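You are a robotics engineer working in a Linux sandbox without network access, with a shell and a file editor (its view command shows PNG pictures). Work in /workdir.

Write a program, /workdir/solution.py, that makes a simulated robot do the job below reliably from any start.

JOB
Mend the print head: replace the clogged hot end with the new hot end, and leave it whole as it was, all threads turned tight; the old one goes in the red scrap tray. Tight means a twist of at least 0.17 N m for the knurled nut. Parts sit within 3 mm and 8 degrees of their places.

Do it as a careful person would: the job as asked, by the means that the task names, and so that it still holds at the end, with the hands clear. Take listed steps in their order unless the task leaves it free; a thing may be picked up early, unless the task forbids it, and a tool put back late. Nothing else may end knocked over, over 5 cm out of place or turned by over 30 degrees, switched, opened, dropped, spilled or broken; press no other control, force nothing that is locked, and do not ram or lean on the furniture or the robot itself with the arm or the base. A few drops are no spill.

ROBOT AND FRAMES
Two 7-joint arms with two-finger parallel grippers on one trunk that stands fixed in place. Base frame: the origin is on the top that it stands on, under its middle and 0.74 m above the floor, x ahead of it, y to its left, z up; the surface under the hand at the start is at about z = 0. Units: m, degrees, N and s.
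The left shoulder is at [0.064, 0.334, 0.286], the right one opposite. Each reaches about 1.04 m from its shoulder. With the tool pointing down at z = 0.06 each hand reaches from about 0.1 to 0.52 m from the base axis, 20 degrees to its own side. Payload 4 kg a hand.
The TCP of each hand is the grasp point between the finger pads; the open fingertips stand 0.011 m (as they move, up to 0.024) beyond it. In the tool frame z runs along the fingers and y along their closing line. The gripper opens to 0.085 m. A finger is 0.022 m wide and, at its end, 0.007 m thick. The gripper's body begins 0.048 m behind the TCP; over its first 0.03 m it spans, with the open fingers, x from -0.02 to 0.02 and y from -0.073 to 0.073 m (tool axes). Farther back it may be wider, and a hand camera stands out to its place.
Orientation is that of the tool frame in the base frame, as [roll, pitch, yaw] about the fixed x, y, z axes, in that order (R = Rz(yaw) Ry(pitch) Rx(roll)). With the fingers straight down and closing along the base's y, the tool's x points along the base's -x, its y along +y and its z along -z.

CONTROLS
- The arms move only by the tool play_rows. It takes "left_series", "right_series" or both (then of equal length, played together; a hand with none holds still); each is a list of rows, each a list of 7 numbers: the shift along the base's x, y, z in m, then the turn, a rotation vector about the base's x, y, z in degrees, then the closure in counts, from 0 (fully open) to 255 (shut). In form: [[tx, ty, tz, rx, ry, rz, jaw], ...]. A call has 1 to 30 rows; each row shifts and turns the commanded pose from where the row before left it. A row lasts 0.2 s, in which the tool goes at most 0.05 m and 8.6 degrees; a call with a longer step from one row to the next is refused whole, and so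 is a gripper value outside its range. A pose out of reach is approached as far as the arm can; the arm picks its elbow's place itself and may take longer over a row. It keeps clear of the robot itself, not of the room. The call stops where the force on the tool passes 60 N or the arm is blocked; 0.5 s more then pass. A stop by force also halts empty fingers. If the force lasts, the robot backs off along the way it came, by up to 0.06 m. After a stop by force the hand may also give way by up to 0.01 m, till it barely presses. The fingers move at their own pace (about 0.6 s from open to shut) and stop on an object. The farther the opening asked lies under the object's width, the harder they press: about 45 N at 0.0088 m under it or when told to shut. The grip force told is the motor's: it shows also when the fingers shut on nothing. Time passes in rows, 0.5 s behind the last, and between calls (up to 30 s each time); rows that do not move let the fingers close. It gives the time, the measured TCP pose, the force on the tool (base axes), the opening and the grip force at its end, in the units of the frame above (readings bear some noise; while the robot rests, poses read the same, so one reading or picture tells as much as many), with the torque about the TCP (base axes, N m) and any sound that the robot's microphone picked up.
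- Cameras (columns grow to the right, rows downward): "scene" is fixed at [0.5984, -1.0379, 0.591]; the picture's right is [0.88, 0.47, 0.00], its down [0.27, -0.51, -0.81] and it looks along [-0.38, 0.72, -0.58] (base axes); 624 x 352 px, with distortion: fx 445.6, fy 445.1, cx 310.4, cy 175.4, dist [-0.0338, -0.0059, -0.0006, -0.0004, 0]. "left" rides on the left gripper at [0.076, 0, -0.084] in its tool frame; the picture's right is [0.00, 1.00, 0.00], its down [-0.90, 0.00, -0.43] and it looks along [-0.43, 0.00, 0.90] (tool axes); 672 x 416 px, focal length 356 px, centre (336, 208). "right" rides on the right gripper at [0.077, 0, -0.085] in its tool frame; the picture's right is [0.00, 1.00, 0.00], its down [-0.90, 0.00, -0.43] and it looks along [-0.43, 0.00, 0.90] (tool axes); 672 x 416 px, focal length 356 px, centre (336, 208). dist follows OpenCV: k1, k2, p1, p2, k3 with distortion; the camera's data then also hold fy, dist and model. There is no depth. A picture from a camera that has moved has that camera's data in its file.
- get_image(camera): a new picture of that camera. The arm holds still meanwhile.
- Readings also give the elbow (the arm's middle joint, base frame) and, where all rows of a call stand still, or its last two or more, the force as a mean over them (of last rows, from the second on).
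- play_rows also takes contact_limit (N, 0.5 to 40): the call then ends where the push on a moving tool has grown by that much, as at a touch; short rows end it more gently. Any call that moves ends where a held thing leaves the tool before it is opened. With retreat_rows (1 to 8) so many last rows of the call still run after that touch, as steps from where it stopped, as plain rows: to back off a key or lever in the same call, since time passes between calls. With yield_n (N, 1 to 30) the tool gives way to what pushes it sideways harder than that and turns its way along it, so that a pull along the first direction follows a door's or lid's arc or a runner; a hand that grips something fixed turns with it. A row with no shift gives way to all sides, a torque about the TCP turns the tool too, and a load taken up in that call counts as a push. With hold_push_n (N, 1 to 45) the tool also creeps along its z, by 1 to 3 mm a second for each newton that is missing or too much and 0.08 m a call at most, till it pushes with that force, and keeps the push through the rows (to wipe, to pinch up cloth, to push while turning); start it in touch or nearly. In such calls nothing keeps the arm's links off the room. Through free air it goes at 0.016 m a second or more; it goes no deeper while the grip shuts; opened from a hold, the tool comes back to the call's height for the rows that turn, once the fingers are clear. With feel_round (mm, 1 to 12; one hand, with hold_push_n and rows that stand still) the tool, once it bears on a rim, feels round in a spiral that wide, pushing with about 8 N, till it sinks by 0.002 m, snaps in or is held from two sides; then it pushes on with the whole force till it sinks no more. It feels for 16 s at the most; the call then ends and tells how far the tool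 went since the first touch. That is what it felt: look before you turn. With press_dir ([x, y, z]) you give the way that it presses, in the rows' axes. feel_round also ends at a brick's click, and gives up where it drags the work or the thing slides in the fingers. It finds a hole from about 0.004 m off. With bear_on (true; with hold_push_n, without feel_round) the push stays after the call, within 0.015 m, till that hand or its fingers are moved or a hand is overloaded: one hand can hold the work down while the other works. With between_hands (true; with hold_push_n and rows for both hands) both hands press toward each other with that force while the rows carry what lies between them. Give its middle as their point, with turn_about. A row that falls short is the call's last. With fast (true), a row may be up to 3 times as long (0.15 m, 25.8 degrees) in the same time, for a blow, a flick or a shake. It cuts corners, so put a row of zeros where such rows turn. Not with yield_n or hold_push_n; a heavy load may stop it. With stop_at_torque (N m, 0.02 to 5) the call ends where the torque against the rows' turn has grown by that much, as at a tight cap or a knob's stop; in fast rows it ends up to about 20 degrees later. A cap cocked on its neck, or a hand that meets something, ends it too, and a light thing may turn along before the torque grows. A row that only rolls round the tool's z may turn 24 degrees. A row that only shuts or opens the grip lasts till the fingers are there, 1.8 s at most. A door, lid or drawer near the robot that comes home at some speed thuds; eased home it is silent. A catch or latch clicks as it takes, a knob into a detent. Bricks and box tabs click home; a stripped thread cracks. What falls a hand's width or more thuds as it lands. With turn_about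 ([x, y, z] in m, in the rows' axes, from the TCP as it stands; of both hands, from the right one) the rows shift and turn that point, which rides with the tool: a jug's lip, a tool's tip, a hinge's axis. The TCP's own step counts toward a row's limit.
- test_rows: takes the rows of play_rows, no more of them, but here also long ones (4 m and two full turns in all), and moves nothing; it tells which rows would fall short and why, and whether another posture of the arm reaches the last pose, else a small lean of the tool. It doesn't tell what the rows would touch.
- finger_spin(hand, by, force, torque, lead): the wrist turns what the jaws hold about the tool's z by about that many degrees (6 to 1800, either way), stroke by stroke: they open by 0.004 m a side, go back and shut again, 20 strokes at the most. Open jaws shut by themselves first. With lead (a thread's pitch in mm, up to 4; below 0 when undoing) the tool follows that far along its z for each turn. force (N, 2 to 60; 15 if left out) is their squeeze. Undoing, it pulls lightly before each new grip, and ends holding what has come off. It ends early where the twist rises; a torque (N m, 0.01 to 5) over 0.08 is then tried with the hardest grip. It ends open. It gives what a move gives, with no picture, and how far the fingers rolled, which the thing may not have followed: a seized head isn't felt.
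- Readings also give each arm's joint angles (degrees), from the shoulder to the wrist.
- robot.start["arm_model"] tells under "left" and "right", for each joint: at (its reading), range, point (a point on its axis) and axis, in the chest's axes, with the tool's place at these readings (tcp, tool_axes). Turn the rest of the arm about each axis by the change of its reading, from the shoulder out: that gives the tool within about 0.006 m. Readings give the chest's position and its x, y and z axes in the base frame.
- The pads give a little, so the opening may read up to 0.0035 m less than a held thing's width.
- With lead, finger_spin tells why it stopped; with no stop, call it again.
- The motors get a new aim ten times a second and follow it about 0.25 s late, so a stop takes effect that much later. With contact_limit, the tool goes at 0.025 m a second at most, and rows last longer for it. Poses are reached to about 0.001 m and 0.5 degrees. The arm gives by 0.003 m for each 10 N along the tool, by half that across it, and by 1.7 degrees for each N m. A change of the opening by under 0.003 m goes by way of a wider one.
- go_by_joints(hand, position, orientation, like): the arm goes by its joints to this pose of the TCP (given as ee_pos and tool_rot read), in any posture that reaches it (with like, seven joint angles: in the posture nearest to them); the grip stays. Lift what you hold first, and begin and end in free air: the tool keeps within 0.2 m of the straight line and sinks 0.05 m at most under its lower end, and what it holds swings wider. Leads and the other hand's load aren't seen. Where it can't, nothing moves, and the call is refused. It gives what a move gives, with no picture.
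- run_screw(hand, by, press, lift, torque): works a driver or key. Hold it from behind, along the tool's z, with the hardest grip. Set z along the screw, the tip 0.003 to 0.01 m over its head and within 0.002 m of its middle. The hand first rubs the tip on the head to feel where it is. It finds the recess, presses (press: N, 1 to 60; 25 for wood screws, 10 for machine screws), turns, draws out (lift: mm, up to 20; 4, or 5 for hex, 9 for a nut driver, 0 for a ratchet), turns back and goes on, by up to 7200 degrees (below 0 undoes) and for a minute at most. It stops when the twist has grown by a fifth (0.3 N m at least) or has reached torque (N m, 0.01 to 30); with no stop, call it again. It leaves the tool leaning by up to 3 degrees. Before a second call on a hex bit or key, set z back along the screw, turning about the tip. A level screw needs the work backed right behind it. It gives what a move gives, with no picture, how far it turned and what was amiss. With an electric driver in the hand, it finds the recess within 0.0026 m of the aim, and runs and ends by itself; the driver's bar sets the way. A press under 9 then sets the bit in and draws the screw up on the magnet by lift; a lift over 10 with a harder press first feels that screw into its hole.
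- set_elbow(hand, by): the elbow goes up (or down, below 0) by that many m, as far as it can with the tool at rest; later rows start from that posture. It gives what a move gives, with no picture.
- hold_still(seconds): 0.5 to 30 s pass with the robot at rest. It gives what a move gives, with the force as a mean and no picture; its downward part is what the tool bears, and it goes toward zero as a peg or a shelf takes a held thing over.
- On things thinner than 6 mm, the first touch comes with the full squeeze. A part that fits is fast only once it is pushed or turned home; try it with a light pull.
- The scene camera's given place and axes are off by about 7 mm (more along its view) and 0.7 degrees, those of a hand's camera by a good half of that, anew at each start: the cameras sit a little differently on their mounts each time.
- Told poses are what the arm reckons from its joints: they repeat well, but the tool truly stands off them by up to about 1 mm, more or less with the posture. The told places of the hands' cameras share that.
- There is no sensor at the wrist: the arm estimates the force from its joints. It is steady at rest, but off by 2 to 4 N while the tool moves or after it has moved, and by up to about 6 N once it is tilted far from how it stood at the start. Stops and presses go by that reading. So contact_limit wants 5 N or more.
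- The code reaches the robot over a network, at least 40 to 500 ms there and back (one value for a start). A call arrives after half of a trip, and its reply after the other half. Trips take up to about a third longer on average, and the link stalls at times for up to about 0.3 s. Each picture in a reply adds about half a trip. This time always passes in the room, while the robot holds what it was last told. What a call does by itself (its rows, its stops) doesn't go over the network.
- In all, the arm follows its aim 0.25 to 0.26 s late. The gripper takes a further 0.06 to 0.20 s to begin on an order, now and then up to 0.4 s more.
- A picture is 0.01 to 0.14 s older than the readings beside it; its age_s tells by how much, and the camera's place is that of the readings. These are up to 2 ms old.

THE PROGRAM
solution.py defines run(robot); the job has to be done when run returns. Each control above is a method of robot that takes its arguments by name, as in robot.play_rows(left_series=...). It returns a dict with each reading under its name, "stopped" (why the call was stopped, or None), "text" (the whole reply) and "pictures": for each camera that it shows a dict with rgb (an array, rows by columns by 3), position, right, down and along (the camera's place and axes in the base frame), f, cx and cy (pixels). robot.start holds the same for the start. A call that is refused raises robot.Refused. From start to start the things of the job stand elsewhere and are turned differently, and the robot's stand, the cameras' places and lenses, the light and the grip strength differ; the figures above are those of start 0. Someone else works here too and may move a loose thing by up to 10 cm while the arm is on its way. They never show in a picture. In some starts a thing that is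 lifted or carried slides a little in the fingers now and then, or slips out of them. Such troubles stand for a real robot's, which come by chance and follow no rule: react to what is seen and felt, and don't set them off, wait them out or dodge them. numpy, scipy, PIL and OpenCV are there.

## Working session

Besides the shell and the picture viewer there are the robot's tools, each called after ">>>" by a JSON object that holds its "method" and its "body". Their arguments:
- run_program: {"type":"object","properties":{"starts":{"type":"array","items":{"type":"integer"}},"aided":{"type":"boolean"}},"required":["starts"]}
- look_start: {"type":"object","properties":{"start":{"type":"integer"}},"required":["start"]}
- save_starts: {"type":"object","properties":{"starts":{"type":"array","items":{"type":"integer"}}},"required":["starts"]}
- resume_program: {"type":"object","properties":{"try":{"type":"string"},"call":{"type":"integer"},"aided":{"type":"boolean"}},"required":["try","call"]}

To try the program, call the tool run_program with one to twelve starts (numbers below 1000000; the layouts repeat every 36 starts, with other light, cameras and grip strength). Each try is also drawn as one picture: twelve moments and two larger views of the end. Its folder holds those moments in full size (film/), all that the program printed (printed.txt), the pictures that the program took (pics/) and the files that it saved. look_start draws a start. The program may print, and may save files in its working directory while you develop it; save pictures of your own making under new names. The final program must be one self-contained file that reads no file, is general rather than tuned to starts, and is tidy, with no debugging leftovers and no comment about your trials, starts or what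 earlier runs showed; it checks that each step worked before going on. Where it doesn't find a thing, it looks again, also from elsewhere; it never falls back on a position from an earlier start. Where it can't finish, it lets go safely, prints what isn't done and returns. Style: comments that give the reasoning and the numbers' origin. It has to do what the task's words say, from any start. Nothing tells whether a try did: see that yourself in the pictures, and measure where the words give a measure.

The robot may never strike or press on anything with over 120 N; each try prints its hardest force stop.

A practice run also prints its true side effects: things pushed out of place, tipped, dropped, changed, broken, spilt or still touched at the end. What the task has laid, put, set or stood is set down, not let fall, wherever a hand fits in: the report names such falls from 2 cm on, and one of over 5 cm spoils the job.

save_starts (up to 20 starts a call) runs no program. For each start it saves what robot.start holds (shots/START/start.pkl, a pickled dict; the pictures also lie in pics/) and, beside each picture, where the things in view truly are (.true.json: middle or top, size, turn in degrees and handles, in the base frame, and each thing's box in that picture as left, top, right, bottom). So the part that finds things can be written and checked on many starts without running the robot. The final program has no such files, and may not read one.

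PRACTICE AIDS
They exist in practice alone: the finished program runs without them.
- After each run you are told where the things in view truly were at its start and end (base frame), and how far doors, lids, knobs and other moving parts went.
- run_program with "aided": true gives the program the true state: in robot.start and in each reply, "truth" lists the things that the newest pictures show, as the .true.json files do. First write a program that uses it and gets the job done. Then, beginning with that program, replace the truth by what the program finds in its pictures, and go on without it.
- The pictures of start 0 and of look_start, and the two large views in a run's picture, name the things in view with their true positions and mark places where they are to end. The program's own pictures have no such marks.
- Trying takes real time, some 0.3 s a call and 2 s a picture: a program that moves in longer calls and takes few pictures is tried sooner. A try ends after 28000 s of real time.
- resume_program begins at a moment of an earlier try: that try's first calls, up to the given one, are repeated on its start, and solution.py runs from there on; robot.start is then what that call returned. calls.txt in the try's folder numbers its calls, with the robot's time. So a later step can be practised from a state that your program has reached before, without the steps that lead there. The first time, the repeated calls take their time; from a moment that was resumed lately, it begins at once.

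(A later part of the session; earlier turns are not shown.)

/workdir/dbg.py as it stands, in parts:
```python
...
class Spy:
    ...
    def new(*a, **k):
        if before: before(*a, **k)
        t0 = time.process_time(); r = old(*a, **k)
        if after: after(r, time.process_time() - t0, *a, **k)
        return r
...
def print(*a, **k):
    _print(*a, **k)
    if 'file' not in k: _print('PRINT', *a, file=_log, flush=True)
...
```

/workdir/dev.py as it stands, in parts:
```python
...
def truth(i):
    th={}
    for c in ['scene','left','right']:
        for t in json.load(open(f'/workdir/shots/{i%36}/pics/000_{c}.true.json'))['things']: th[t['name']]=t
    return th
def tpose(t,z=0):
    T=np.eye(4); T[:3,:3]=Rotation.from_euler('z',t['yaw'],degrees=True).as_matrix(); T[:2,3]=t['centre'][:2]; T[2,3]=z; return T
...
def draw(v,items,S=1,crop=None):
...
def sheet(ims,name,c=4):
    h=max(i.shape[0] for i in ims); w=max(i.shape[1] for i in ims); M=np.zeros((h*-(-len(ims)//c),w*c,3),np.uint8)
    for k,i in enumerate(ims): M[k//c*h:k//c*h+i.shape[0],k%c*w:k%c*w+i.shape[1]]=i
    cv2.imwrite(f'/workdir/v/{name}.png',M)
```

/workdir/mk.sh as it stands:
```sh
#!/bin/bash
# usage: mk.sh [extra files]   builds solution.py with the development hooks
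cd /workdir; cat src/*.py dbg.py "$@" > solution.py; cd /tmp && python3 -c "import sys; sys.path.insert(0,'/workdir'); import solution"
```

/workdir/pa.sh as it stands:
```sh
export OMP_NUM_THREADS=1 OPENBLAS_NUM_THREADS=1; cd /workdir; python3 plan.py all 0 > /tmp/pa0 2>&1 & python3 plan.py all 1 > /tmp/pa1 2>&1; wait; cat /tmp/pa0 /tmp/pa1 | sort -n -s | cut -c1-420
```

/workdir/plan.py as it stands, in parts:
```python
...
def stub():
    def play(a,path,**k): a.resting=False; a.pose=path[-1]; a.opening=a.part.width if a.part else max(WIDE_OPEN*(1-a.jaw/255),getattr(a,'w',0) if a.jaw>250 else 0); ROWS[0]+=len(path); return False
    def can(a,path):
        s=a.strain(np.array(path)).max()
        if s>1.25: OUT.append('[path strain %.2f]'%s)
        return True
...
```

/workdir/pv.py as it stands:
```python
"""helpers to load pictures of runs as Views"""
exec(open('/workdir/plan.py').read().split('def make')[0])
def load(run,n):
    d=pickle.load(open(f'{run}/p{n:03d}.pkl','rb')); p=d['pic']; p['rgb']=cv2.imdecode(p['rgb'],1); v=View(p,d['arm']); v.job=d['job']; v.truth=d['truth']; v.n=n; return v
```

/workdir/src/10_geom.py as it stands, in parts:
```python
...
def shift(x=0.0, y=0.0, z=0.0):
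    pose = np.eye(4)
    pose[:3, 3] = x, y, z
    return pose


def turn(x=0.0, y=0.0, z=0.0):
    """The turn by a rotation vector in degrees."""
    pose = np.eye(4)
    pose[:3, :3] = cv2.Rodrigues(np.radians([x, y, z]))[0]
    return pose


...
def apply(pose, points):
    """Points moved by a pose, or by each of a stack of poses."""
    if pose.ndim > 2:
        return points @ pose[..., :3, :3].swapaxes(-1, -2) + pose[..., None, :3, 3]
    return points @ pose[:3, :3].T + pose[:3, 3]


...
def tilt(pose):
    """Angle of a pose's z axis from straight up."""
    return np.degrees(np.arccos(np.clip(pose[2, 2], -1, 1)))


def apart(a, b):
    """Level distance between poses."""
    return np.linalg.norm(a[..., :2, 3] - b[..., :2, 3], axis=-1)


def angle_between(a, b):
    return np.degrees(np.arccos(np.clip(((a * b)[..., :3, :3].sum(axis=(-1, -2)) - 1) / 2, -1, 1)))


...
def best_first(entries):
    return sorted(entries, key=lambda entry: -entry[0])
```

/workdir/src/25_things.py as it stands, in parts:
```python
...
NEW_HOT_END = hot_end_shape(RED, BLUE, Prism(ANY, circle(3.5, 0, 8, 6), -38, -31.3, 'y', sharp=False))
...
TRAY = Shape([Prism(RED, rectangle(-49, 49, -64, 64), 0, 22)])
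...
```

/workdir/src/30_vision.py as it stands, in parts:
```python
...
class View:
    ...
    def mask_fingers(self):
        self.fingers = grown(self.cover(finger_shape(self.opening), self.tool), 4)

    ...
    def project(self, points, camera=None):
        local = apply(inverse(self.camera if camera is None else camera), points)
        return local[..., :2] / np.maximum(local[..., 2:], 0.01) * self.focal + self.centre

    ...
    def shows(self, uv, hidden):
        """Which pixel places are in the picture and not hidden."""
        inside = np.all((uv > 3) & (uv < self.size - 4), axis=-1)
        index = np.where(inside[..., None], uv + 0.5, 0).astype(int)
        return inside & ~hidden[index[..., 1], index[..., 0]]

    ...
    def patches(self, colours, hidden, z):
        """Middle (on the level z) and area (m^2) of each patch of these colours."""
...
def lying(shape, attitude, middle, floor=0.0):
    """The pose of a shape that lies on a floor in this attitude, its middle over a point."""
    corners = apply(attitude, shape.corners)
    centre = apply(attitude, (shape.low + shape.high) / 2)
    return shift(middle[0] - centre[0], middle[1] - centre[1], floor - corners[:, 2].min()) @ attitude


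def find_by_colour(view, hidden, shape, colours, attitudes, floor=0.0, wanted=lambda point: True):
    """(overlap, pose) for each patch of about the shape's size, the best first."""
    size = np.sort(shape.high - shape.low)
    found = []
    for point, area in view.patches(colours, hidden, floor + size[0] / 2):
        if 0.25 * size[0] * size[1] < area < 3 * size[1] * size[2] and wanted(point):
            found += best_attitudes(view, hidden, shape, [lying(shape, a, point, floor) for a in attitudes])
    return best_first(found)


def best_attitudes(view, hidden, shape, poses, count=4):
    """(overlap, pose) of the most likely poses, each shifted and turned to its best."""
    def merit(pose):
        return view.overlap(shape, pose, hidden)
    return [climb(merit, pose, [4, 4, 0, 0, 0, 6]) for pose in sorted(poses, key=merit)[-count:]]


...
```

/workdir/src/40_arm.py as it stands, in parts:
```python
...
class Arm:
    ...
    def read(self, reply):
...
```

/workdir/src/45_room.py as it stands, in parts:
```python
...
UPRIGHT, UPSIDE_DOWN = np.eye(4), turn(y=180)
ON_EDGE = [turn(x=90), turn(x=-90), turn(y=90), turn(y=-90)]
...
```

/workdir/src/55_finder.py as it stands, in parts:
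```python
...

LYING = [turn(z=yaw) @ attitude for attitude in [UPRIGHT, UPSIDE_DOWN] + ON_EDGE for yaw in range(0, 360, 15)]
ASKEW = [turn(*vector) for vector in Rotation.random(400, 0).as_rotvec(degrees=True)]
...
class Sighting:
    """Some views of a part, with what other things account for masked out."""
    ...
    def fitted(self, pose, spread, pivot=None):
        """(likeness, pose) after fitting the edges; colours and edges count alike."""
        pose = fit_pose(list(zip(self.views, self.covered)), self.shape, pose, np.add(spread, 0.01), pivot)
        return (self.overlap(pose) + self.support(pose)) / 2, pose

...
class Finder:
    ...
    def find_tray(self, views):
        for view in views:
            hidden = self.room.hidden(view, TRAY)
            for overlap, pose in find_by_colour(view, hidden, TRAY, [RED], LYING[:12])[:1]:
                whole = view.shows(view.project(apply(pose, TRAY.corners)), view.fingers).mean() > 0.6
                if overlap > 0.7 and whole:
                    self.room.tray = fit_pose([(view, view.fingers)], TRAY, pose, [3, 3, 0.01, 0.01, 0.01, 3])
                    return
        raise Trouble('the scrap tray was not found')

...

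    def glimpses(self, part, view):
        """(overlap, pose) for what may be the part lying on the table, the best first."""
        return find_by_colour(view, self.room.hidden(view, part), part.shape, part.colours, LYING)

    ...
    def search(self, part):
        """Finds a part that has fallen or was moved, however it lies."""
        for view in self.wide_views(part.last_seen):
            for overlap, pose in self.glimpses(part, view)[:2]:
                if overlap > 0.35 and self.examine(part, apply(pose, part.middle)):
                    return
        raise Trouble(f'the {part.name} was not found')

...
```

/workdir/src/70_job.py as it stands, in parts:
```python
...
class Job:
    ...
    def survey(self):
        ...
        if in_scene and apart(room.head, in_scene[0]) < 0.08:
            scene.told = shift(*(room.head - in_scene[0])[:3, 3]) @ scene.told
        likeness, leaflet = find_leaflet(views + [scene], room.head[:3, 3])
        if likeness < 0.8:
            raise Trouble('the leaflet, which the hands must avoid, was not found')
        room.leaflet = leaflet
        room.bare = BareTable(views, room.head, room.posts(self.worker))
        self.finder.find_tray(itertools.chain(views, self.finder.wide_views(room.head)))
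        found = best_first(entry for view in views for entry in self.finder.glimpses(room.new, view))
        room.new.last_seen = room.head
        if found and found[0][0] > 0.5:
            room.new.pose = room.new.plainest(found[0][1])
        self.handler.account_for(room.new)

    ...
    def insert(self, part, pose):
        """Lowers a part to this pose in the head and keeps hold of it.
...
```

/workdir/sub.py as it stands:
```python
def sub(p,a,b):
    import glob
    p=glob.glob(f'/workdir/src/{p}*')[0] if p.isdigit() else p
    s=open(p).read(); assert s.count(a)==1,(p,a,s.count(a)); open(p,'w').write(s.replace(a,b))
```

>>> {"method": "run_program", "body": {"starts": [19,20,21,22,24,25,26,27,29,31,34,35], "aided": true}}

```text
start 19: the program ran to its end; ended at 60 s after 30 calls; force stops 0; side effects: none; picture: runs/015_start19/film.png
truly, at the start (base frame, m): hot end middle [0.439, -0.352, 0.008], turned -100.0 degrees; hot end clamp middle [0.262, -0.279, 0.047], turned -45.0 degrees; head fan middle [0.262, -0.279, 0.065], turned -45.0 degrees; fan guard middle [0.262, -0.279, 0.077], turned -45.0 degrees; knurled nut middle [0.29, -0.279, 0.089], turned -45.0 degrees; knurled nut middle [0.233, -0.279, 0.089], turned -45.0 degrees; clogged hot end middle [0.256, -0.284, 0.044], turned -45.0 degrees; red scrap tray top [0.495, -0.512, 0.004], turned -45.0 degrees; print head leaflet middle [0.519, -0.131, 0.133], turned -37.0 degrees; scrap tray middle [0.495, -0.512, 0.011], turned -45.0 degrees
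truly, at the end (base frame, m): hot end middle [0.439, -0.352, 0.008], turned -100.0 degrees; hot end clamp middle [0.262, -0.279, 0.047], turned -45.0 degrees; head fan middle [0.262, -0.279, 0.065], turned -45.0 degrees; fan guard middle [0.262, -0.279, 0.077], turned -45.0 degrees; knurled nut middle [0.29, -0.279, 0.089], turned -45.0 degrees; knurled nut middle [0.233, -0.279, 0.089], turned -45.0 degrees; clogged hot end middle [0.256, -0.284, 0.044], turned -45.0 degrees; red scrap tray top [0.495, -0.512, 0.004], turned -45.0 degrees; print head leaflet middle [0.519, -0.131, 0.133], turned -37.0 degrees; scrap tray middle [0.495, -0.512, 0.011], turned -45.0 degrees

start 20: the program ran to its end; ended at 57 s after 30 calls; force stops 0; side effects: none; picture: runs/015_start20/film.png
truly, at the start (base frame, m): hot end middle [0.235, -0.41, 0.008], turned -70.0 degrees; hot end clamp middle [0.262, -0.279, 0.047], turned -45.0 degrees; head fan middle [0.262, -0.279, 0.065], turned -45.0 degrees; fan guard middle [0.262, -0.279, 0.077], turned -45.0 degrees; knurled nut middle [0.29, -0.279, 0.089], turned -45.0 degrees; knurled nut middle [0.233, -0.279, 0.089], turned -45.0 degrees; clogged hot end middle [0.256, -0.284, 0.044], turned -45.0 degrees; red scrap tray top [0.472, -0.424, 0.004], turned -100.0 degrees; print head leaflet middle [0.521, -0.169, 0.133], turned -51.0 degrees; scrap tray middle [0.472, -0.424, 0.011], turned -100.0 degrees
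truly, at the end (base frame, m): hot end middle [0.235, -0.41, 0.008], turned -70.0 degrees; hot end clamp middle [0.262, -0.279, 0.047], turned -45.0 degrees; head fan middle [0.262, -0.279, 0.065], turned -45.0 degrees; fan guard middle [0.262, -0.279, 0.077], turned -45.0 degrees; knurled nut middle [0.29, -0.279, 0.089], turned -45.0 degrees; knurled nut middle [0.233, -0.279, 0.089], turned -45.0 degrees; clogged hot end middle [0.256, -0.284, 0.044], turned -45.0 degrees; red scrap tray top [0.472, -0.424, 0.004], turned -100.0 degrees; print head leaflet middle [0.521, -0.169, 0.133], turned -51.0 degrees; scrap tray middle [0.472, -0.424, 0.011], turned -100.0 degrees

start 21: the program ran to its end; ended at 64 s after 30 calls; force stops 0; side effects: none; picture: runs/015_start21/film.png
truly, at the start (base frame, m): hot end middle [0.303, -0.454, 0.008], turned -18.0 degrees; hot end clamp middle [0.262, -0.279, 0.047], turned -45.0 degrees; head fan middle [0.262, -0.279, 0.065], turned -45.0 degrees; fan guard middle [0.262, -0.279, 0.077], turned -45.0 degrees; knurled nut middle [0.29, -0.279, 0.089], turned -45.0 degrees; knurled nut middle [0.233, -0.279, 0.089], turned -45.0 degrees; clogged hot end middle [0.256, -0.284, 0.044], turned -45.0 degrees; red scrap tray top [0.426, -0.547, 0.004], turned -35.0 degrees; scrap tray middle [0.426, -0.547, 0.011], turned -35.0 degrees; print head leaflet middle [0.39, -0.095, 0.133], turned -26.0 degrees
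truly, at the end (base frame, m): hot end middle [0.303, -0.454, 0.008], turned -18.0 degrees; hot end clamp middle [0.262, -0.279, 0.047], turned -45.0 degrees; head fan middle [0.262, -0.279, 0.065], turned -45.0 degrees; fan guard middle [0.262, -0.279, 0.077], turned -45.0 degrees; knurled nut middle [0.29, -0.279, 0.089], turned -45.0 degrees; knurled nut middle [0.233, -0.279, 0.089], turned -45.0 degrees; clogged hot end middle [0.256, -0.284, 0.044], turned -45.0 degrees; red scrap tray top [0.426, -0.547, 0.004], turned -35.0 degrees; print head leaflet middle [0.39, -0.095, 0.133], turned -26.0 degrees; scrap tray middle [0.426, -0.547, 0.011], turned -35.0 degrees

start 22: the program ran to its end; ended at 64 s after 30 calls; force stops 0; side effects: none; picture: runs/015_start22/film.png
truly, at the start (base frame, m): hot end middle [0.268, -0.169, 0.008], turned -171.0 degrees; hot end clamp middle [0.262, -0.279, 0.047], turned -45.0 degrees; head fan middle [0.262, -0.279, 0.065], turned -45.0 degrees; fan guard middle [0.262, -0.279, 0.077], turned -45.0 degrees; knurled nut middle [0.29, -0.279, 0.089], turned -45.0 degrees; knurled nut middle [0.233, -0.279, 0.089], turned -45.0 degrees; clogged hot end middle [0.256, -0.284, 0.044], turned -45.0 degrees; red scrap tray top [0.495, -0.512, 0.004], turned -45.0 degrees; print head leaflet middle [0.415, -0.05, 0.133], turned -51.0 degrees; scrap tray middle [0.495, -0.512, 0.011], turned -45.0 degrees
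truly, at the end (base frame, m): hot end middle [0.268, -0.169, 0.008], turned -171.0 degrees; hot end clamp middle [0.262, -0.279, 0.047], turned -45.0 degrees; head fan middle [0.262, -0.279, 0.065], turned -45.0 degrees; fan guard middle [0.262, -0.279, 0.077], turned -45.0 degrees; knurled nut middle [0.29, -0.279, 0.089], turned -45.0 degrees; knurled nut middle [0.233, -0.279, 0.089], turned -45.0 degrees; clogged hot end middle [0.256, -0.284, 0.044], turned -45.0 degrees; red scrap tray top [0.495, -0.512, 0.004], turned -45.0 degrees; print head leaflet middle [0.415, -0.05, 0.133], turned -51.0 degrees; scrap tray middle [0.495, -0.512, 0.011], turned -45.0 degrees

start 24: the program ran to its end; ended at 51 s after 30 calls; force stops 0; side effects: none; picture: runs/015_start24/film.png
truly, at the start (base frame, m): hot end middle [0.359, -0.247, 0.008], turned 57.0 degrees; hot end clamp middle [0.262, -0.279, 0.047], turned -45.0 degrees; head fan middle [0.262, -0.279, 0.065], turned -45.0 degrees; fan guard middle [0.262, -0.279, 0.077], turned -45.0 degrees; knurled nut middle [0.29, -0.279, 0.089], turned -45.0 degrees; knurled nut middle [0.233, -0.279, 0.089], turned -45.0 degrees; clogged hot end middle [0.256, -0.284, 0.044], turned -45.0 degrees; red scrap tray top [0.495, -0.512, 0.004], turned -45.0 degrees; scrap tray middle [0.495, -0.512, 0.011], turned -45.0 degrees; print head leaflet middle [0.525, -0.158, 0.133], turned -53.0 degrees
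truly, at the end (base frame, m): hot end middle [0.359, -0.247, 0.008], turned 57.0 degrees; hot end clamp middle [0.262, -0.279, 0.047], turned -45.0 degrees; head fan middle [0.262, -0.279, 0.065], turned -45.0 degrees; fan guard middle [0.262, -0.279, 0.077], turned -45.0 degrees; knurled nut middle [0.29, -0.279, 0.089], turned -45.0 degrees; knurled nut middle [0.233, -0.279, 0.089], turned -45.0 degrees; clogged hot end middle [0.256, -0.284, 0.044], turned -45.0 degrees; red scrap tray top [0.495, -0.512, 0.004], turned -45.0 degrees; print head leaflet middle [0.525, -0.158, 0.133], turned -53.0 degrees; scrap tray middle [0.495, -0.512, 0.011], turned -45.0 degrees

start 25: the program ran to its end; ended at 53 s after 30 calls; force stops 0; side effects: none; picture: runs/015_start25/film.png
truly, at the start (base frame, m): hot end middle [0.444, -0.388, 0.008], turned 115.0 degrees; hot end clamp middle [0.262, -0.279, 0.047], turned -45.0 degrees; head fan middle [0.262, -0.279, 0.065], turned -45.0 degrees; fan guard middle [0.262, -0.279, 0.077], turned -45.0 degrees; knurled nut middle [0.29, -0.279, 0.089], turned -45.0 degrees; knurled nut middle [0.233, -0.279, 0.089], turned -45.0 degrees; clogged hot end middle [0.256, -0.284, 0.044], turned -45.0 degrees; red scrap tray top [0.407, -0.556, 0.004], turned 42.0 degrees; print head leaflet middle [0.443, -0.066, 0.133], turned -62.0 degrees; scrap tray middle [0.407, -0.556, 0.011], turned 42.0 degrees
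truly, at the end (base frame, m): hot end middle [0.444, -0.388, 0.008], turned 115.0 degrees; hot end clamp middle [0.262, -0.279, 0.047], turned -45.0 degrees; head fan middle [0.262, -0.279, 0.065], turned -45.0 degrees; fan guard middle [0.262, -0.279, 0.077], turned -45.0 degrees; knurled nut middle [0.29, -0.279, 0.089], turned -45.0 degrees; knurled nut middle [0.233, -0.279, 0.089], turned -45.0 degrees; clogged hot end middle [0.256, -0.284, 0.044], turned -45.0 degrees; red scrap tray top [0.407, -0.556, 0.004], turned 42.0 degrees; print head leaflet middle [0.443, -0.066, 0.133], turned -62.0 degrees; scrap tray middle [0.407, -0.556, 0.011], turned 42.0 degrees

start 26: the program ran to its end; ended at 52 s after 30 calls; force stops 0; side effects: none; picture: runs/015_start26/film.png
truly, at the start (base frame, m): hot end middle [0.238, -0.46, 0.008], turned -26.0 degrees; hot end clamp middle [0.262, -0.279, 0.047], turned -45.0 degrees; head fan middle [0.262, -0.279, 0.065], turned -45.0 degrees; fan guard middle [0.262, -0.279, 0.077], turned -45.0 degrees; knurled nut middle [0.29, -0.279, 0.089], turned -45.0 degrees; knurled nut middle [0.233, -0.279, 0.089], turned -45.0 degrees; clogged hot end middle [0.256, -0.284, 0.044], turned -45.0 degrees; red scrap tray top [0.476, -0.483, 0.004], turned 149.0 degrees; print head leaflet middle [0.382, -0.09, 0.133], turned -51.0 degrees; scrap tray middle [0.476, -0.483, 0.011], turned 149.0 degrees
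truly, at the end (base frame, m): hot end middle [0.238, -0.46, 0.008], turned -26.0 degrees; hot end clamp middle [0.262, -0.279, 0.047], turned -45.0 degrees; head fan middle [0.262, -0.279, 0.065], turned -45.0 degrees; fan guard middle [0.262, -0.279, 0.077], turned -45.0 degrees; knurled nut middle [0.29, -0.279, 0.089], turned -45.0 degrees; knurled nut middle [0.233, -0.279, 0.089], turned -45.0 degrees; clogged hot end middle [0.256, -0.284, 0.044], turned -45.0 degrees; red scrap tray top [0.476, -0.483, 0.004], turned 149.0 degrees; print head leaflet middle [0.382, -0.09, 0.133], turned -51.0 degrees; scrap tray middle [0.476, -0.483, 0.011], turned 149.0 degrees

start 27: the program ran to its end; ended at 50 s after 30 calls; force stops 0; side effects: none; picture: runs/015_start27/film.png
truly, at the start (base frame, m): hot end middle [0.245, -0.445, 0.008], turned 127.0 degrees; hot end clamp middle [0.262, -0.279, 0.047], turned -45.0 degrees; head fan middle [0.262, -0.279, 0.065], turned -45.0 degrees; fan guard middle [0.262, -0.279, 0.077], turned -45.0 degrees; knurled nut middle [0.29, -0.279, 0.089], turned -45.0 degrees; knurled nut middle [0.233, -0.279, 0.089], turned -45.0 degrees; clogged hot end middle [0.256, -0.284, 0.044], turned -45.0 degrees; red scrap tray top [0.455, -0.53, 0.004], turned 156.0 degrees; print head leaflet middle [0.408, -0.137, 0.133], turned -56.0 degrees; scrap tray middle [0.455, -0.53, 0.011], turned 156.0 degrees
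truly, at the end (base frame, m): hot end middle [0.245, -0.445, 0.008], turned 127.0 degrees; hot end clamp middle [0.262, -0.279, 0.047], turned -45.0 degrees; head fan middle [0.262, -0.279, 0.065], turned -45.0 degrees; fan guard middle [0.262, -0.279, 0.077], turned -45.0 degrees; knurled nut middle [0.29, -0.279, 0.089], turned -45.0 degrees; knurled nut middle [0.233, -0.279, 0.089], turned -45.0 degrees; clogged hot end middle [0.256, -0.284, 0.044], turned -45.0 degrees; red scrap tray top [0.455, -0.53, 0.004], turned 156.0 degrees; print head leaflet middle [0.408, -0.137, 0.133], turned -56.0 degrees; scrap tray middle [0.455, -0.53, 0.011], turned 156.0 degrees

start 29: the program ran to its end; ended at 52 s after 30 calls; force stops 0; side effects: none; picture: runs/015_start29/film.png
truly, at the start (base frame, m): hot end middle [0.377, -0.253, 0.008], turned 58.0 degrees; hot end clamp middle [0.262, -0.279, 0.047], turned -45.0 degrees; head fan middle [0.262, -0.279, 0.065], turned -45.0 degrees; fan guard middle [0.262, -0.279, 0.077], turned -45.0 degrees; knurled nut middle [0.29, -0.279, 0.089], turned -45.0 degrees; knurled nut middle [0.233, -0.279, 0.089], turned -45.0 degrees; clogged hot end middle [0.256, -0.284, 0.044], turned -45.0 degrees; red scrap tray top [0.347, -0.545, 0.004], turned -67.0 degrees; scrap tray middle [0.347, -0.545, 0.011], turned -67.0 degrees; print head leaflet middle [0.523, -0.141, 0.133], turned -33.0 degrees
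truly, at the end (base frame, m): hot end middle [0.377, -0.253, 0.008], turned 58.0 degrees; hot end clamp middle [0.262, -0.279, 0.047], turned -45.0 degrees; head fan middle [0.262, -0.279, 0.065], turned -45.0 degrees; fan guard middle [0.262, -0.279, 0.077], turned -45.0 degrees; knurled nut middle [0.29, -0.279, 0.089], turned -45.0 degrees; knurled nut middle [0.233, -0.279, 0.089], turned -45.0 degrees; clogged hot end middle [0.256, -0.284, 0.044], turned -45.0 degrees; red scrap tray top [0.347, -0.545, 0.004], turned -67.0 degrees; print head leaflet middle [0.523, -0.141, 0.133], turned -33.0 degrees; scrap tray middle [0.347, -0.545, 0.011], turned -67.0 degrees

start 31: the program ran to its end; ended at 55 s after 30 calls; force stops 0; side effects: none; picture: runs/015_start31/film.png
truly, at the start (base frame, m): hot end middle [0.368, -0.355, 0.008], turned -71.0 degrees; hot end clamp middle [0.226, -0.243, 0.047], turned -45.0 degrees; head fan middle [0.226, -0.243, 0.065], turned -45.0 degrees; fan guard middle [0.226, -0.243, 0.077], turned -45.0 degrees; knurled nut middle [0.255, -0.243, 0.089], turned -45.0 degrees; knurled nut middle [0.198, -0.243, 0.089], turned -45.0 degrees; clogged hot end middle [0.22, -0.249, 0.044], turned -45.0 degrees; red scrap tray top [0.414, -0.468, 0.004], turned 110.0 degrees; print head leaflet middle [0.459, -0.094, 0.133], turned -36.0 degrees; scrap tray middle [0.414, -0.468, 0.011], turned 110.0 degrees
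truly, at the end (base frame, m): hot end middle [0.368, -0.355, 0.008], turned -71.0 degrees; hot end clamp middle [0.226, -0.243, 0.047], turned -45.0 degrees; head fan middle [0.226, -0.243, 0.065], turned -45.0 degrees; fan guard middle [0.226, -0.243, 0.077], turned -45.0 degrees; knurled nut middle [0.255, -0.243, 0.089], turned -45.0 degrees; knurled nut middle [0.198, -0.243, 0.089], turned -45.0 degrees; clogged hot end middle [0.22, -0.249, 0.044], turned -45.0 degrees; red scrap tray top [0.414, -0.468, 0.004], turned 110.0 degrees; print head leaflet middle [0.459, -0.094, 0.133], turned -36.0 degrees; scrap tray middle [0.414, -0.468, 0.011], turned 110.0 degrees

start 34: the program ran to its end; ended at 54 s after 30 calls; force stops 0; side effects: none; picture: runs/015_start34/film.png
truly, at the start (base frame, m): hot end middle [0.372, -0.419, 0.008], turned -53.0 degrees; hot end clamp middle [0.262, -0.279, 0.047], turned -45.0 degrees; head fan middle [0.262, -0.279, 0.065], turned -45.0 degrees; fan guard middle [0.262, -0.279, 0.077], turned -45.0 degrees; knurled nut middle [0.29, -0.279, 0.089], turned -45.0 degrees; knurled nut middle [0.233, -0.279, 0.089], turned -45.0 degrees; clogged hot end middle [0.256, -0.284, 0.044], turned -45.0 degrees; red scrap tray top [0.495, -0.512, 0.004], turned -45.0 degrees; scrap tray middle [0.495, -0.512, 0.011], turned -45.0 degrees; print head leaflet middle [0.361, -0.112, 0.133], turned -46.0 degrees
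truly, at the end (base frame, m): hot end middle [0.372, -0.419, 0.008], turned -53.0 degrees; hot end clamp middle [0.262, -0.279, 0.047], turned -45.0 degrees; head fan middle [0.262, -0.279, 0.065], turned -45.0 degrees; fan guard middle [0.262, -0.279, 0.077], turned -45.0 degrees; knurled nut middle [0.29, -0.279, 0.089], turned -45.0 degrees; knurled nut middle [0.233, -0.279, 0.089], turned -45.0 degrees; clogged hot end middle [0.256, -0.284, 0.044], turned -45.0 degrees; red scrap tray top [0.495, -0.512, 0.004], turned -45.0 degrees; print head leaflet middle [0.361, -0.112, 0.133], turned -46.0 degrees; scrap tray middle [0.495, -0.512, 0.011], turned -45.0 degrees

start 35: the program ran to its end; ended at 54 s after 30 calls; force stops 0; side effects: none; picture: runs/015_start35/film.png
truly, at the start (base frame, m): hot end middle [0.341, -0.491, 0.008], turned -77.0 degrees; hot end clamp middle [0.262, -0.279, 0.047], turned -45.0 degrees; head fan middle [0.262, -0.279, 0.065], turned -45.0 degrees; fan guard middle [0.262, -0.279, 0.077], turned -45.0 degrees; knurled nut middle [0.29, -0.279, 0.089], turned -45.0 degrees; knurled nut middle [0.233, -0.279, 0.089], turned -45.0 degrees; clogged hot end middle [0.256, -0.284, 0.044], turned -45.0 degrees; red scrap tray top [0.448, -0.404, 0.004], turned 146.0 degrees; print head leaflet middle [0.488, -0.147, 0.133], turned -51.0 degrees; scrap tray middle [0.448, -0.404, 0.011], turned 146.0 degrees
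truly, at the end (base frame, m): hot end middle [0.341, -0.491, 0.008], turned -77.0 degrees; hot end clamp middle [0.262, -0.279, 0.047], turned -45.0 degrees; head fan middle [0.262, -0.279, 0.065], turned -45.0 degrees; fan guard middle [0.262, -0.279, 0.077], turned -45.0 degrees; knurled nut middle [0.29, -0.279, 0.089], turned -45.0 degrees; knurled nut middle [0.233, -0.279, 0.089], turned -45.0 degrees; clogged hot end middle [0.256, -0.284, 0.044], turned -45.0 degrees; red scrap tray top [0.448, -0.404, 0.004], turned 146.0 degrees; print head leaflet middle [0.488, -0.147, 0.133], turned -51.0 degrees; scrap tray middle [0.448, -0.404, 0.011], turned 146.0 degrees
```

```bash
cd /workdir && sed -i 's/def can(a,path):/def can(a,path,*o):/; s/if s>1.25/if s>1.3/' plan.py && cat > t5.py <<'EOF'
exec(open('pv.py').read())
E=[]
for r in sorted(glob.glob('runs/01[45]_*')):
    i=int(r.split('start')[1]); room=pickle.load(open(r+'/job02.pkl','rb')).room; th=truth(i); pickle.dump(room.bare,open(f'/workdir/v/bare{i}.pkl','wb'))
    H=tpose(th['head fan']); N=tpose(th['hot end'])@shift(y=.0044); Lf=tpose(th['print head leaflet'])@shift(y=-.0965)
    E.append([i,apart(H,room.head)*1e3,angle_between(H,room.head),abs(room.head[2,3])*1e3,apart(N,room.new.pose)*1e3,angle_between(N,room.new.pose),apart(Lf,room.leaflet)*1e3,angle_between(Lf,room.leaflet),apart(tpose(th['scrap tray']),room.tray)*1e3])
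E=np.array(E); print(E.max(0).round(1)[1:],E[E.argmax(0),0][1:]); print(E[E[:,5]>10].round(1))
EOF
python3 t5.py; grep -l PRINT runs/01[45]_*/log.txt; bash pa.sh | sed 's/clo:L0(2..) //'
```

```text
[1.200e+00 2.000e-01 1.000e+00 6.183e+02 1.701e+02 5.500e+00 1.000e+00
 3.400e+00] [ 7. 25. 17. 22. 14. 17.  9. 27.]
[[0.000e+00 6.000e-01 0.000e+00 3.000e-01 7.700e+00 9.000e+01 2.000e-01
  0.000e+00 3.300e+00]
 [1.400e+01 6.000e-01 0.000e+00 1.000e-01 3.854e+02 1.701e+02 1.700e+00
  0.000e+00 1.800e+00]
 [4.000e+00 2.000e-01 0.000e+00 1.000e-01 8.800e+00 9.000e+01 1.800e+00
  1.000e+00 1.500e+00]
 [5.000e+00 6.000e-01 0.000e+00 5.000e-01 8.700e+00 9.000e+01 9.000e-01
  0.000e+00 2.100e+00]
 [7.000e+00 1.200e+00 1.000e-01 1.000e+00 5.400e+00 9.000e+01 4.400e+00
  1.000e+00 1.900e+00]
 [2.000e+01 6.000e-01 0.000e+00 1.000e-01 7.900e+00 9.000e+01 2.600e+00
  1.000e+00 1.700e+00]
 [2.200e+01 8.000e-01 0.000e+00 4.000e-01 6.183e+02 9.400e+01 4.400e+00
  1.000e+00 1.400e+00]
 [2.700e+01 5.000e-01 0.000e+00 7.000e-01 8.000e+00 9.000e+01 2.900e+00
  0.000e+00 3.400e+00]
 [3.400e+01 9.000e-01 0.000e+00 5.000e-01 4.142e+02 1.596e+02 3.400e+00
  0.000e+00 1.700e+00]
 [3.500e+01 3.000e-01 0.000e+00 2.000e-01 3.171e+02 9.780e+01 5.000e+00
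  1.000e+00 1.200e+00]]
0 >38,-25 clo:R0(0.8) >49,-50 new:R30(1.0) >37,-24 new:L0(0.5) > 9s 
1 >24,-11 clo:R10(0.8) >50,-50 new:L0(0.5) > 10s 
2 >17,-9 clo:R10(0.7) >28,-46 new:R10(0.6) >18,-7 new:L0(0.5) > 7s 
3 >26,-14 clo:R10(0.7) >50,-50 new:R40(3.8) >25,-14 new:L0(0.5) > 8s 
4 >30,-20 clo:R10(0.6) >42,-43 new:L10(1.4) >30,-20 new:L0(0.6) > 9s 
5 >39,-22 clo:R0(0.6) >48,-51 new:L0(1.5) > 9s 
6 >24,-14 clo:R20(0.8) >23,-44 new:L0(0.8) > 9s 
7 >27,-16 clo:R10(0.7) >44,-53 new:R20(0.8) >26,-16 new:L0(0.5) > 7s 
8 >39,-23 clo:R0(0.6) >36,-49 new:L0(1.1) >37,-22 new:L0(0.5) > 11s 
9 >41,-23 clo:R0(0.5) >49,-50 new:L0(1.3) > 9s 
10 >38,-27 new:L0(0.5) > 7s 
11 >32,-16 clo:R10(0.6) >48,-51 new:L0(0.7) > 8s 
12 >8,-18 new:L0(1.5) > 6s 
13 >39,-23 clo:R0(0.6) >46,-37 new:R10(0.6) >38,-23 new:L0(0.5) > 11s 
14 >13,-14 clo:R20(1.1) >30,-52 new:R20(0.8) >13,-14 new:L0(0.5) > 6s 
15 >30,-16 clo:R20(0.9) >26,-44 new:L0(0.5) > 9s 
16 >40,-29 new:L10(0.9) >28,-15 new:L0(0.5) > 8s 
17 >36,-25 clo:R10(0.6) >41,-55 new:R30(1.0) >37,-26 new:L0(0.6) > 9s 
18 >36,-23 clo:R10(0.6) >50,-50 new:L10(1.1) >36,-23 new:L0(0.5) > 11s 
19 >39,-25 clo:R0(0.7) >49,-50 new:R0(0.5) >39,-24 new:L0(0.5) > 11s 
20 >38,-25 clo:R0(0.8) >46,-42 new:R30(1.0) >38,-25 new:L0(0.6) > 12s 
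21 >38,-25 clo:R0(0.8) >41,-55 new:R20(1.1) >38,-25 new:L0(0.6) > 8s 
22 >36,-25 clo:R10(0.7) >50,-50 new:L0(0.5) > 10s 
23 >36,-27 clo:R10(0.7) >44,-45 new:L0(0.5) > 8s 
24 >31,-14 clo:R10(0.7) >50,-50 new:L0(0.5) > 11s 
25 >31,-14 clo:R10(0.8) >41,-56 new:R10(0.6) >29,-18 new:L0(0.5) > 12s 
26 >15,-5 clo:R10(0.6) >48,-47 new:R40(1.2) >9,-19 new:L0(0.6) > 9s 
27 >19,-9 clo:R10(0.7) >45,-52 new:R30(1.2) >13,-15 new:L0(0.6) > 8s 
28 >34,-27 clo:R20(0.8) >30,-42 new:L20(2.3) >37,-27 new:L0(0.9) > 6s 
29 >30,-18 clo:R10(0.6) >35,-54 new:L0(0.5) > 11s 
30 >36,-27 clo:R20(0.8) >23,-41 new:R10(0.6) >36,-27 new:L0(0.8) > 8s 
31 >33,-21 clo:R10(0.7) >42,-46 new:R10(0.6) >32,-18 new:L0(0.7) > 10s 
32 >38,-27 clo:R0(0.8) >38,-53 new:L40(2.0) >40,-27 new:L0(1.3) > 10s 
33 >13,-9 clo:R10(1.0) >50,-50 new:L20(2.0) >13,-11 new:L0(0.5) > 7s 
34 >13,-9 clo:R10(0.9) >50,-50 new:R10(0.7) >13,-9 new:L0(0.5) > 7s 
35 >28,-17 clo:R10(0.7) >45,-39 new:R10(0.6) >28,-17 new:L0(0.6) > 10s 
```

```bash
cd /workdir && cat > t5.py <<'EOF'
exec(open('pv.py').read())
ims=[]
for i in (14,22,34,35,0,5):
    r=glob.glob(f'runs/01[45]_start{i}')[0]; job=pickle.load(open(r+'/job01.pkl','rb')); room=job.room; vs=[load(r,k) for k in range(1,5)]
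    for v in vs: v.arm=job.worker; v.mask_fingers()
    N=tpose(truth(i)['hot end'])@shift(y=.0044)
    f=best_first((o,p,v) for v in vs for o,p in job.finder.glimpses(room.new,v))
    o,p,v=f[0]; S=Sighting(room,room.new,[v]); print(i,'%.2f'%o,p[:3,3].round(3),'%.0f'%tilt(p),'fit %.2f'%S.fitted(p,[3,3,0,0,0,5])[0],'| true',[('%.2f'%o,round(tilt(p)),'%.2f'%Sighting(room,room.new,[v]).fitted(p,[3,3,0,0,0,5])[0]) for o,p,v in f if apart(p,N)<.02][:5]); ims.append(draw(v,[(NEW_HOT_END,p)],crop=220))
sheet(ims,'m1',6)
EOF
python3 t5.py
```

```text
14 0.82 [ 0.215 -0.77   0.038] 90 fit 0.56 | true [('0.81', 0, '0.73'), ('0.81', 180, '0.73'), ('0.81', 0, '0.72'), ('0.81', 180, '0.72'), ('0.76', 90, '0.58')]
22 0.86 [ 0.201 -0.788  0.038] 90 fit 0.56 | true [('0.82', 0, '0.76'), ('0.82', 180, '0.76'), ('0.81', 90, '0.66'), ('0.81', 90, '0.58'), ('0.80', 90, '0.65')]
34 0.87 [ 0.199 -0.791  0.038] 90 fit 0.64 | true [('0.70', 90, '0.65'), ('0.70', 0, '0.58'), ('0.70', 180, '0.58'), ('0.70', 0, '0.58'), ('0.70', 180, '0.58')]
35 0.79 [ 0.204 -0.774  0.038] 90 fit 0.63 | true [('0.79', 0, '0.64'), ('0.79', 180, '0.64'), ('0.78', 90, '0.62'), ('0.78', 90, '0.62'), ('0.66', 0, '0.61')]
0 0.85 [ 0.219 -0.4    0.011] 90 fit 0.68 | true [('0.85', 90, '0.68'), ('0.84', 90, '0.68'), ('0.81', 90, '0.81'), ('0.80', 90, '0.81'), ('0.80', 0, '0.74')]
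5 0.80 [ 0.367 -0.287  0.011] 90 fit 0.57 | true [('0.80', 90, '0.57'), ('0.79', 90, '0.56'), ('0.79', 0, '0.65'), ('0.79', 180, '0.65'), ('0.76', 90, '0.50')]
```

View /workdir/v/m1.png

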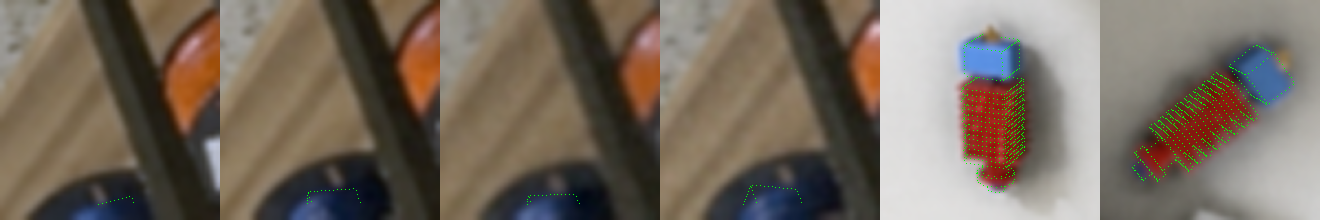

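```bash
cd /workdir && cat > /tmp/ed.py <<'EOF'
import sys; sys.path.insert(0,'/workdir')
from sub import sub
sub('30','''def find_by_colour(view, hidden, shape, colours, attitudes, floor=0.0, wanted=lambda point: True):
    """(overlap, pose) for each patch of about the shape's size, the best first."""
    size = np.sort(shape.high - shape.low)
    found = []
    for point, area in view.patches(colours, hidden, floor + size[0] / 2):
        if 0.25 * size[0] * size[1] < area < 3 * size[1] * size[2] and wanted(point):
            found += best_attitudes(view, hidden, shape, [lying(shape, a, point, floor) for a in attitudes])
    return best_first(found)
''','''def find_by_colour(view, hidden, shape, colours, attitudes):
    """(overlap, pose) for each patch of about the shape's size that is mostly in view, the best first."""
    size = np.sort(shape.high - shape.low)
    found = []
    for point, area in view.patches(colours, hidden, size[0] / 2):
        if 0.25 * size[0] * size[1] < area < 3 * size[1] * size[2]:
            found += best_attitudes(view, hidden, shape, [lying(shape, attitude, point) for attitude in attitudes])
    return best_first((overlap, pose) for overlap, pose in found
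                      if view.shows(view.project(apply(pose, shape.corners)), view.fingers).mean() > 0.6)
''')
sub('55','''                whole = view.shows(view.project(apply(pose, TRAY.corners)), view.fingers).mean() > 0.6
                if overlap > 0.7 and whole:''','''                if overlap > 0.7:''')
sub('55','''LYING = [turn(z=yaw) @ attitude for attitude in [UPRIGHT, UPSIDE_DOWN] + ON_EDGE for yaw in range(0, 360, 15)]''','''STANDING = [turn(z=yaw) for yaw in range(0, 360, 15)]
LYING = [yaw @ attitude for attitude in [UPRIGHT, UPSIDE_DOWN] + ON_EDGE for yaw in STANDING]''')
sub('55',"LYING[:12]","STANDING[:12]")
sub('55',"def glimpses(self, part, view):","def glimpses(self, part, view, attitudes):")
sub('55',"part.shape, part.colours, LYING)","part.shape, part.colours, attitudes)")
sub('55',"self.glimpses(part, view)[:2]","self.glimpses(part, view, LYING)[:2]")
sub('70',"self.finder.glimpses(room.new, view))","self.finder.glimpses(room.new, view, STANDING))")
EOF
python3 /tmp/ed.py; ./mk.sh
```

```text
(no output)
```

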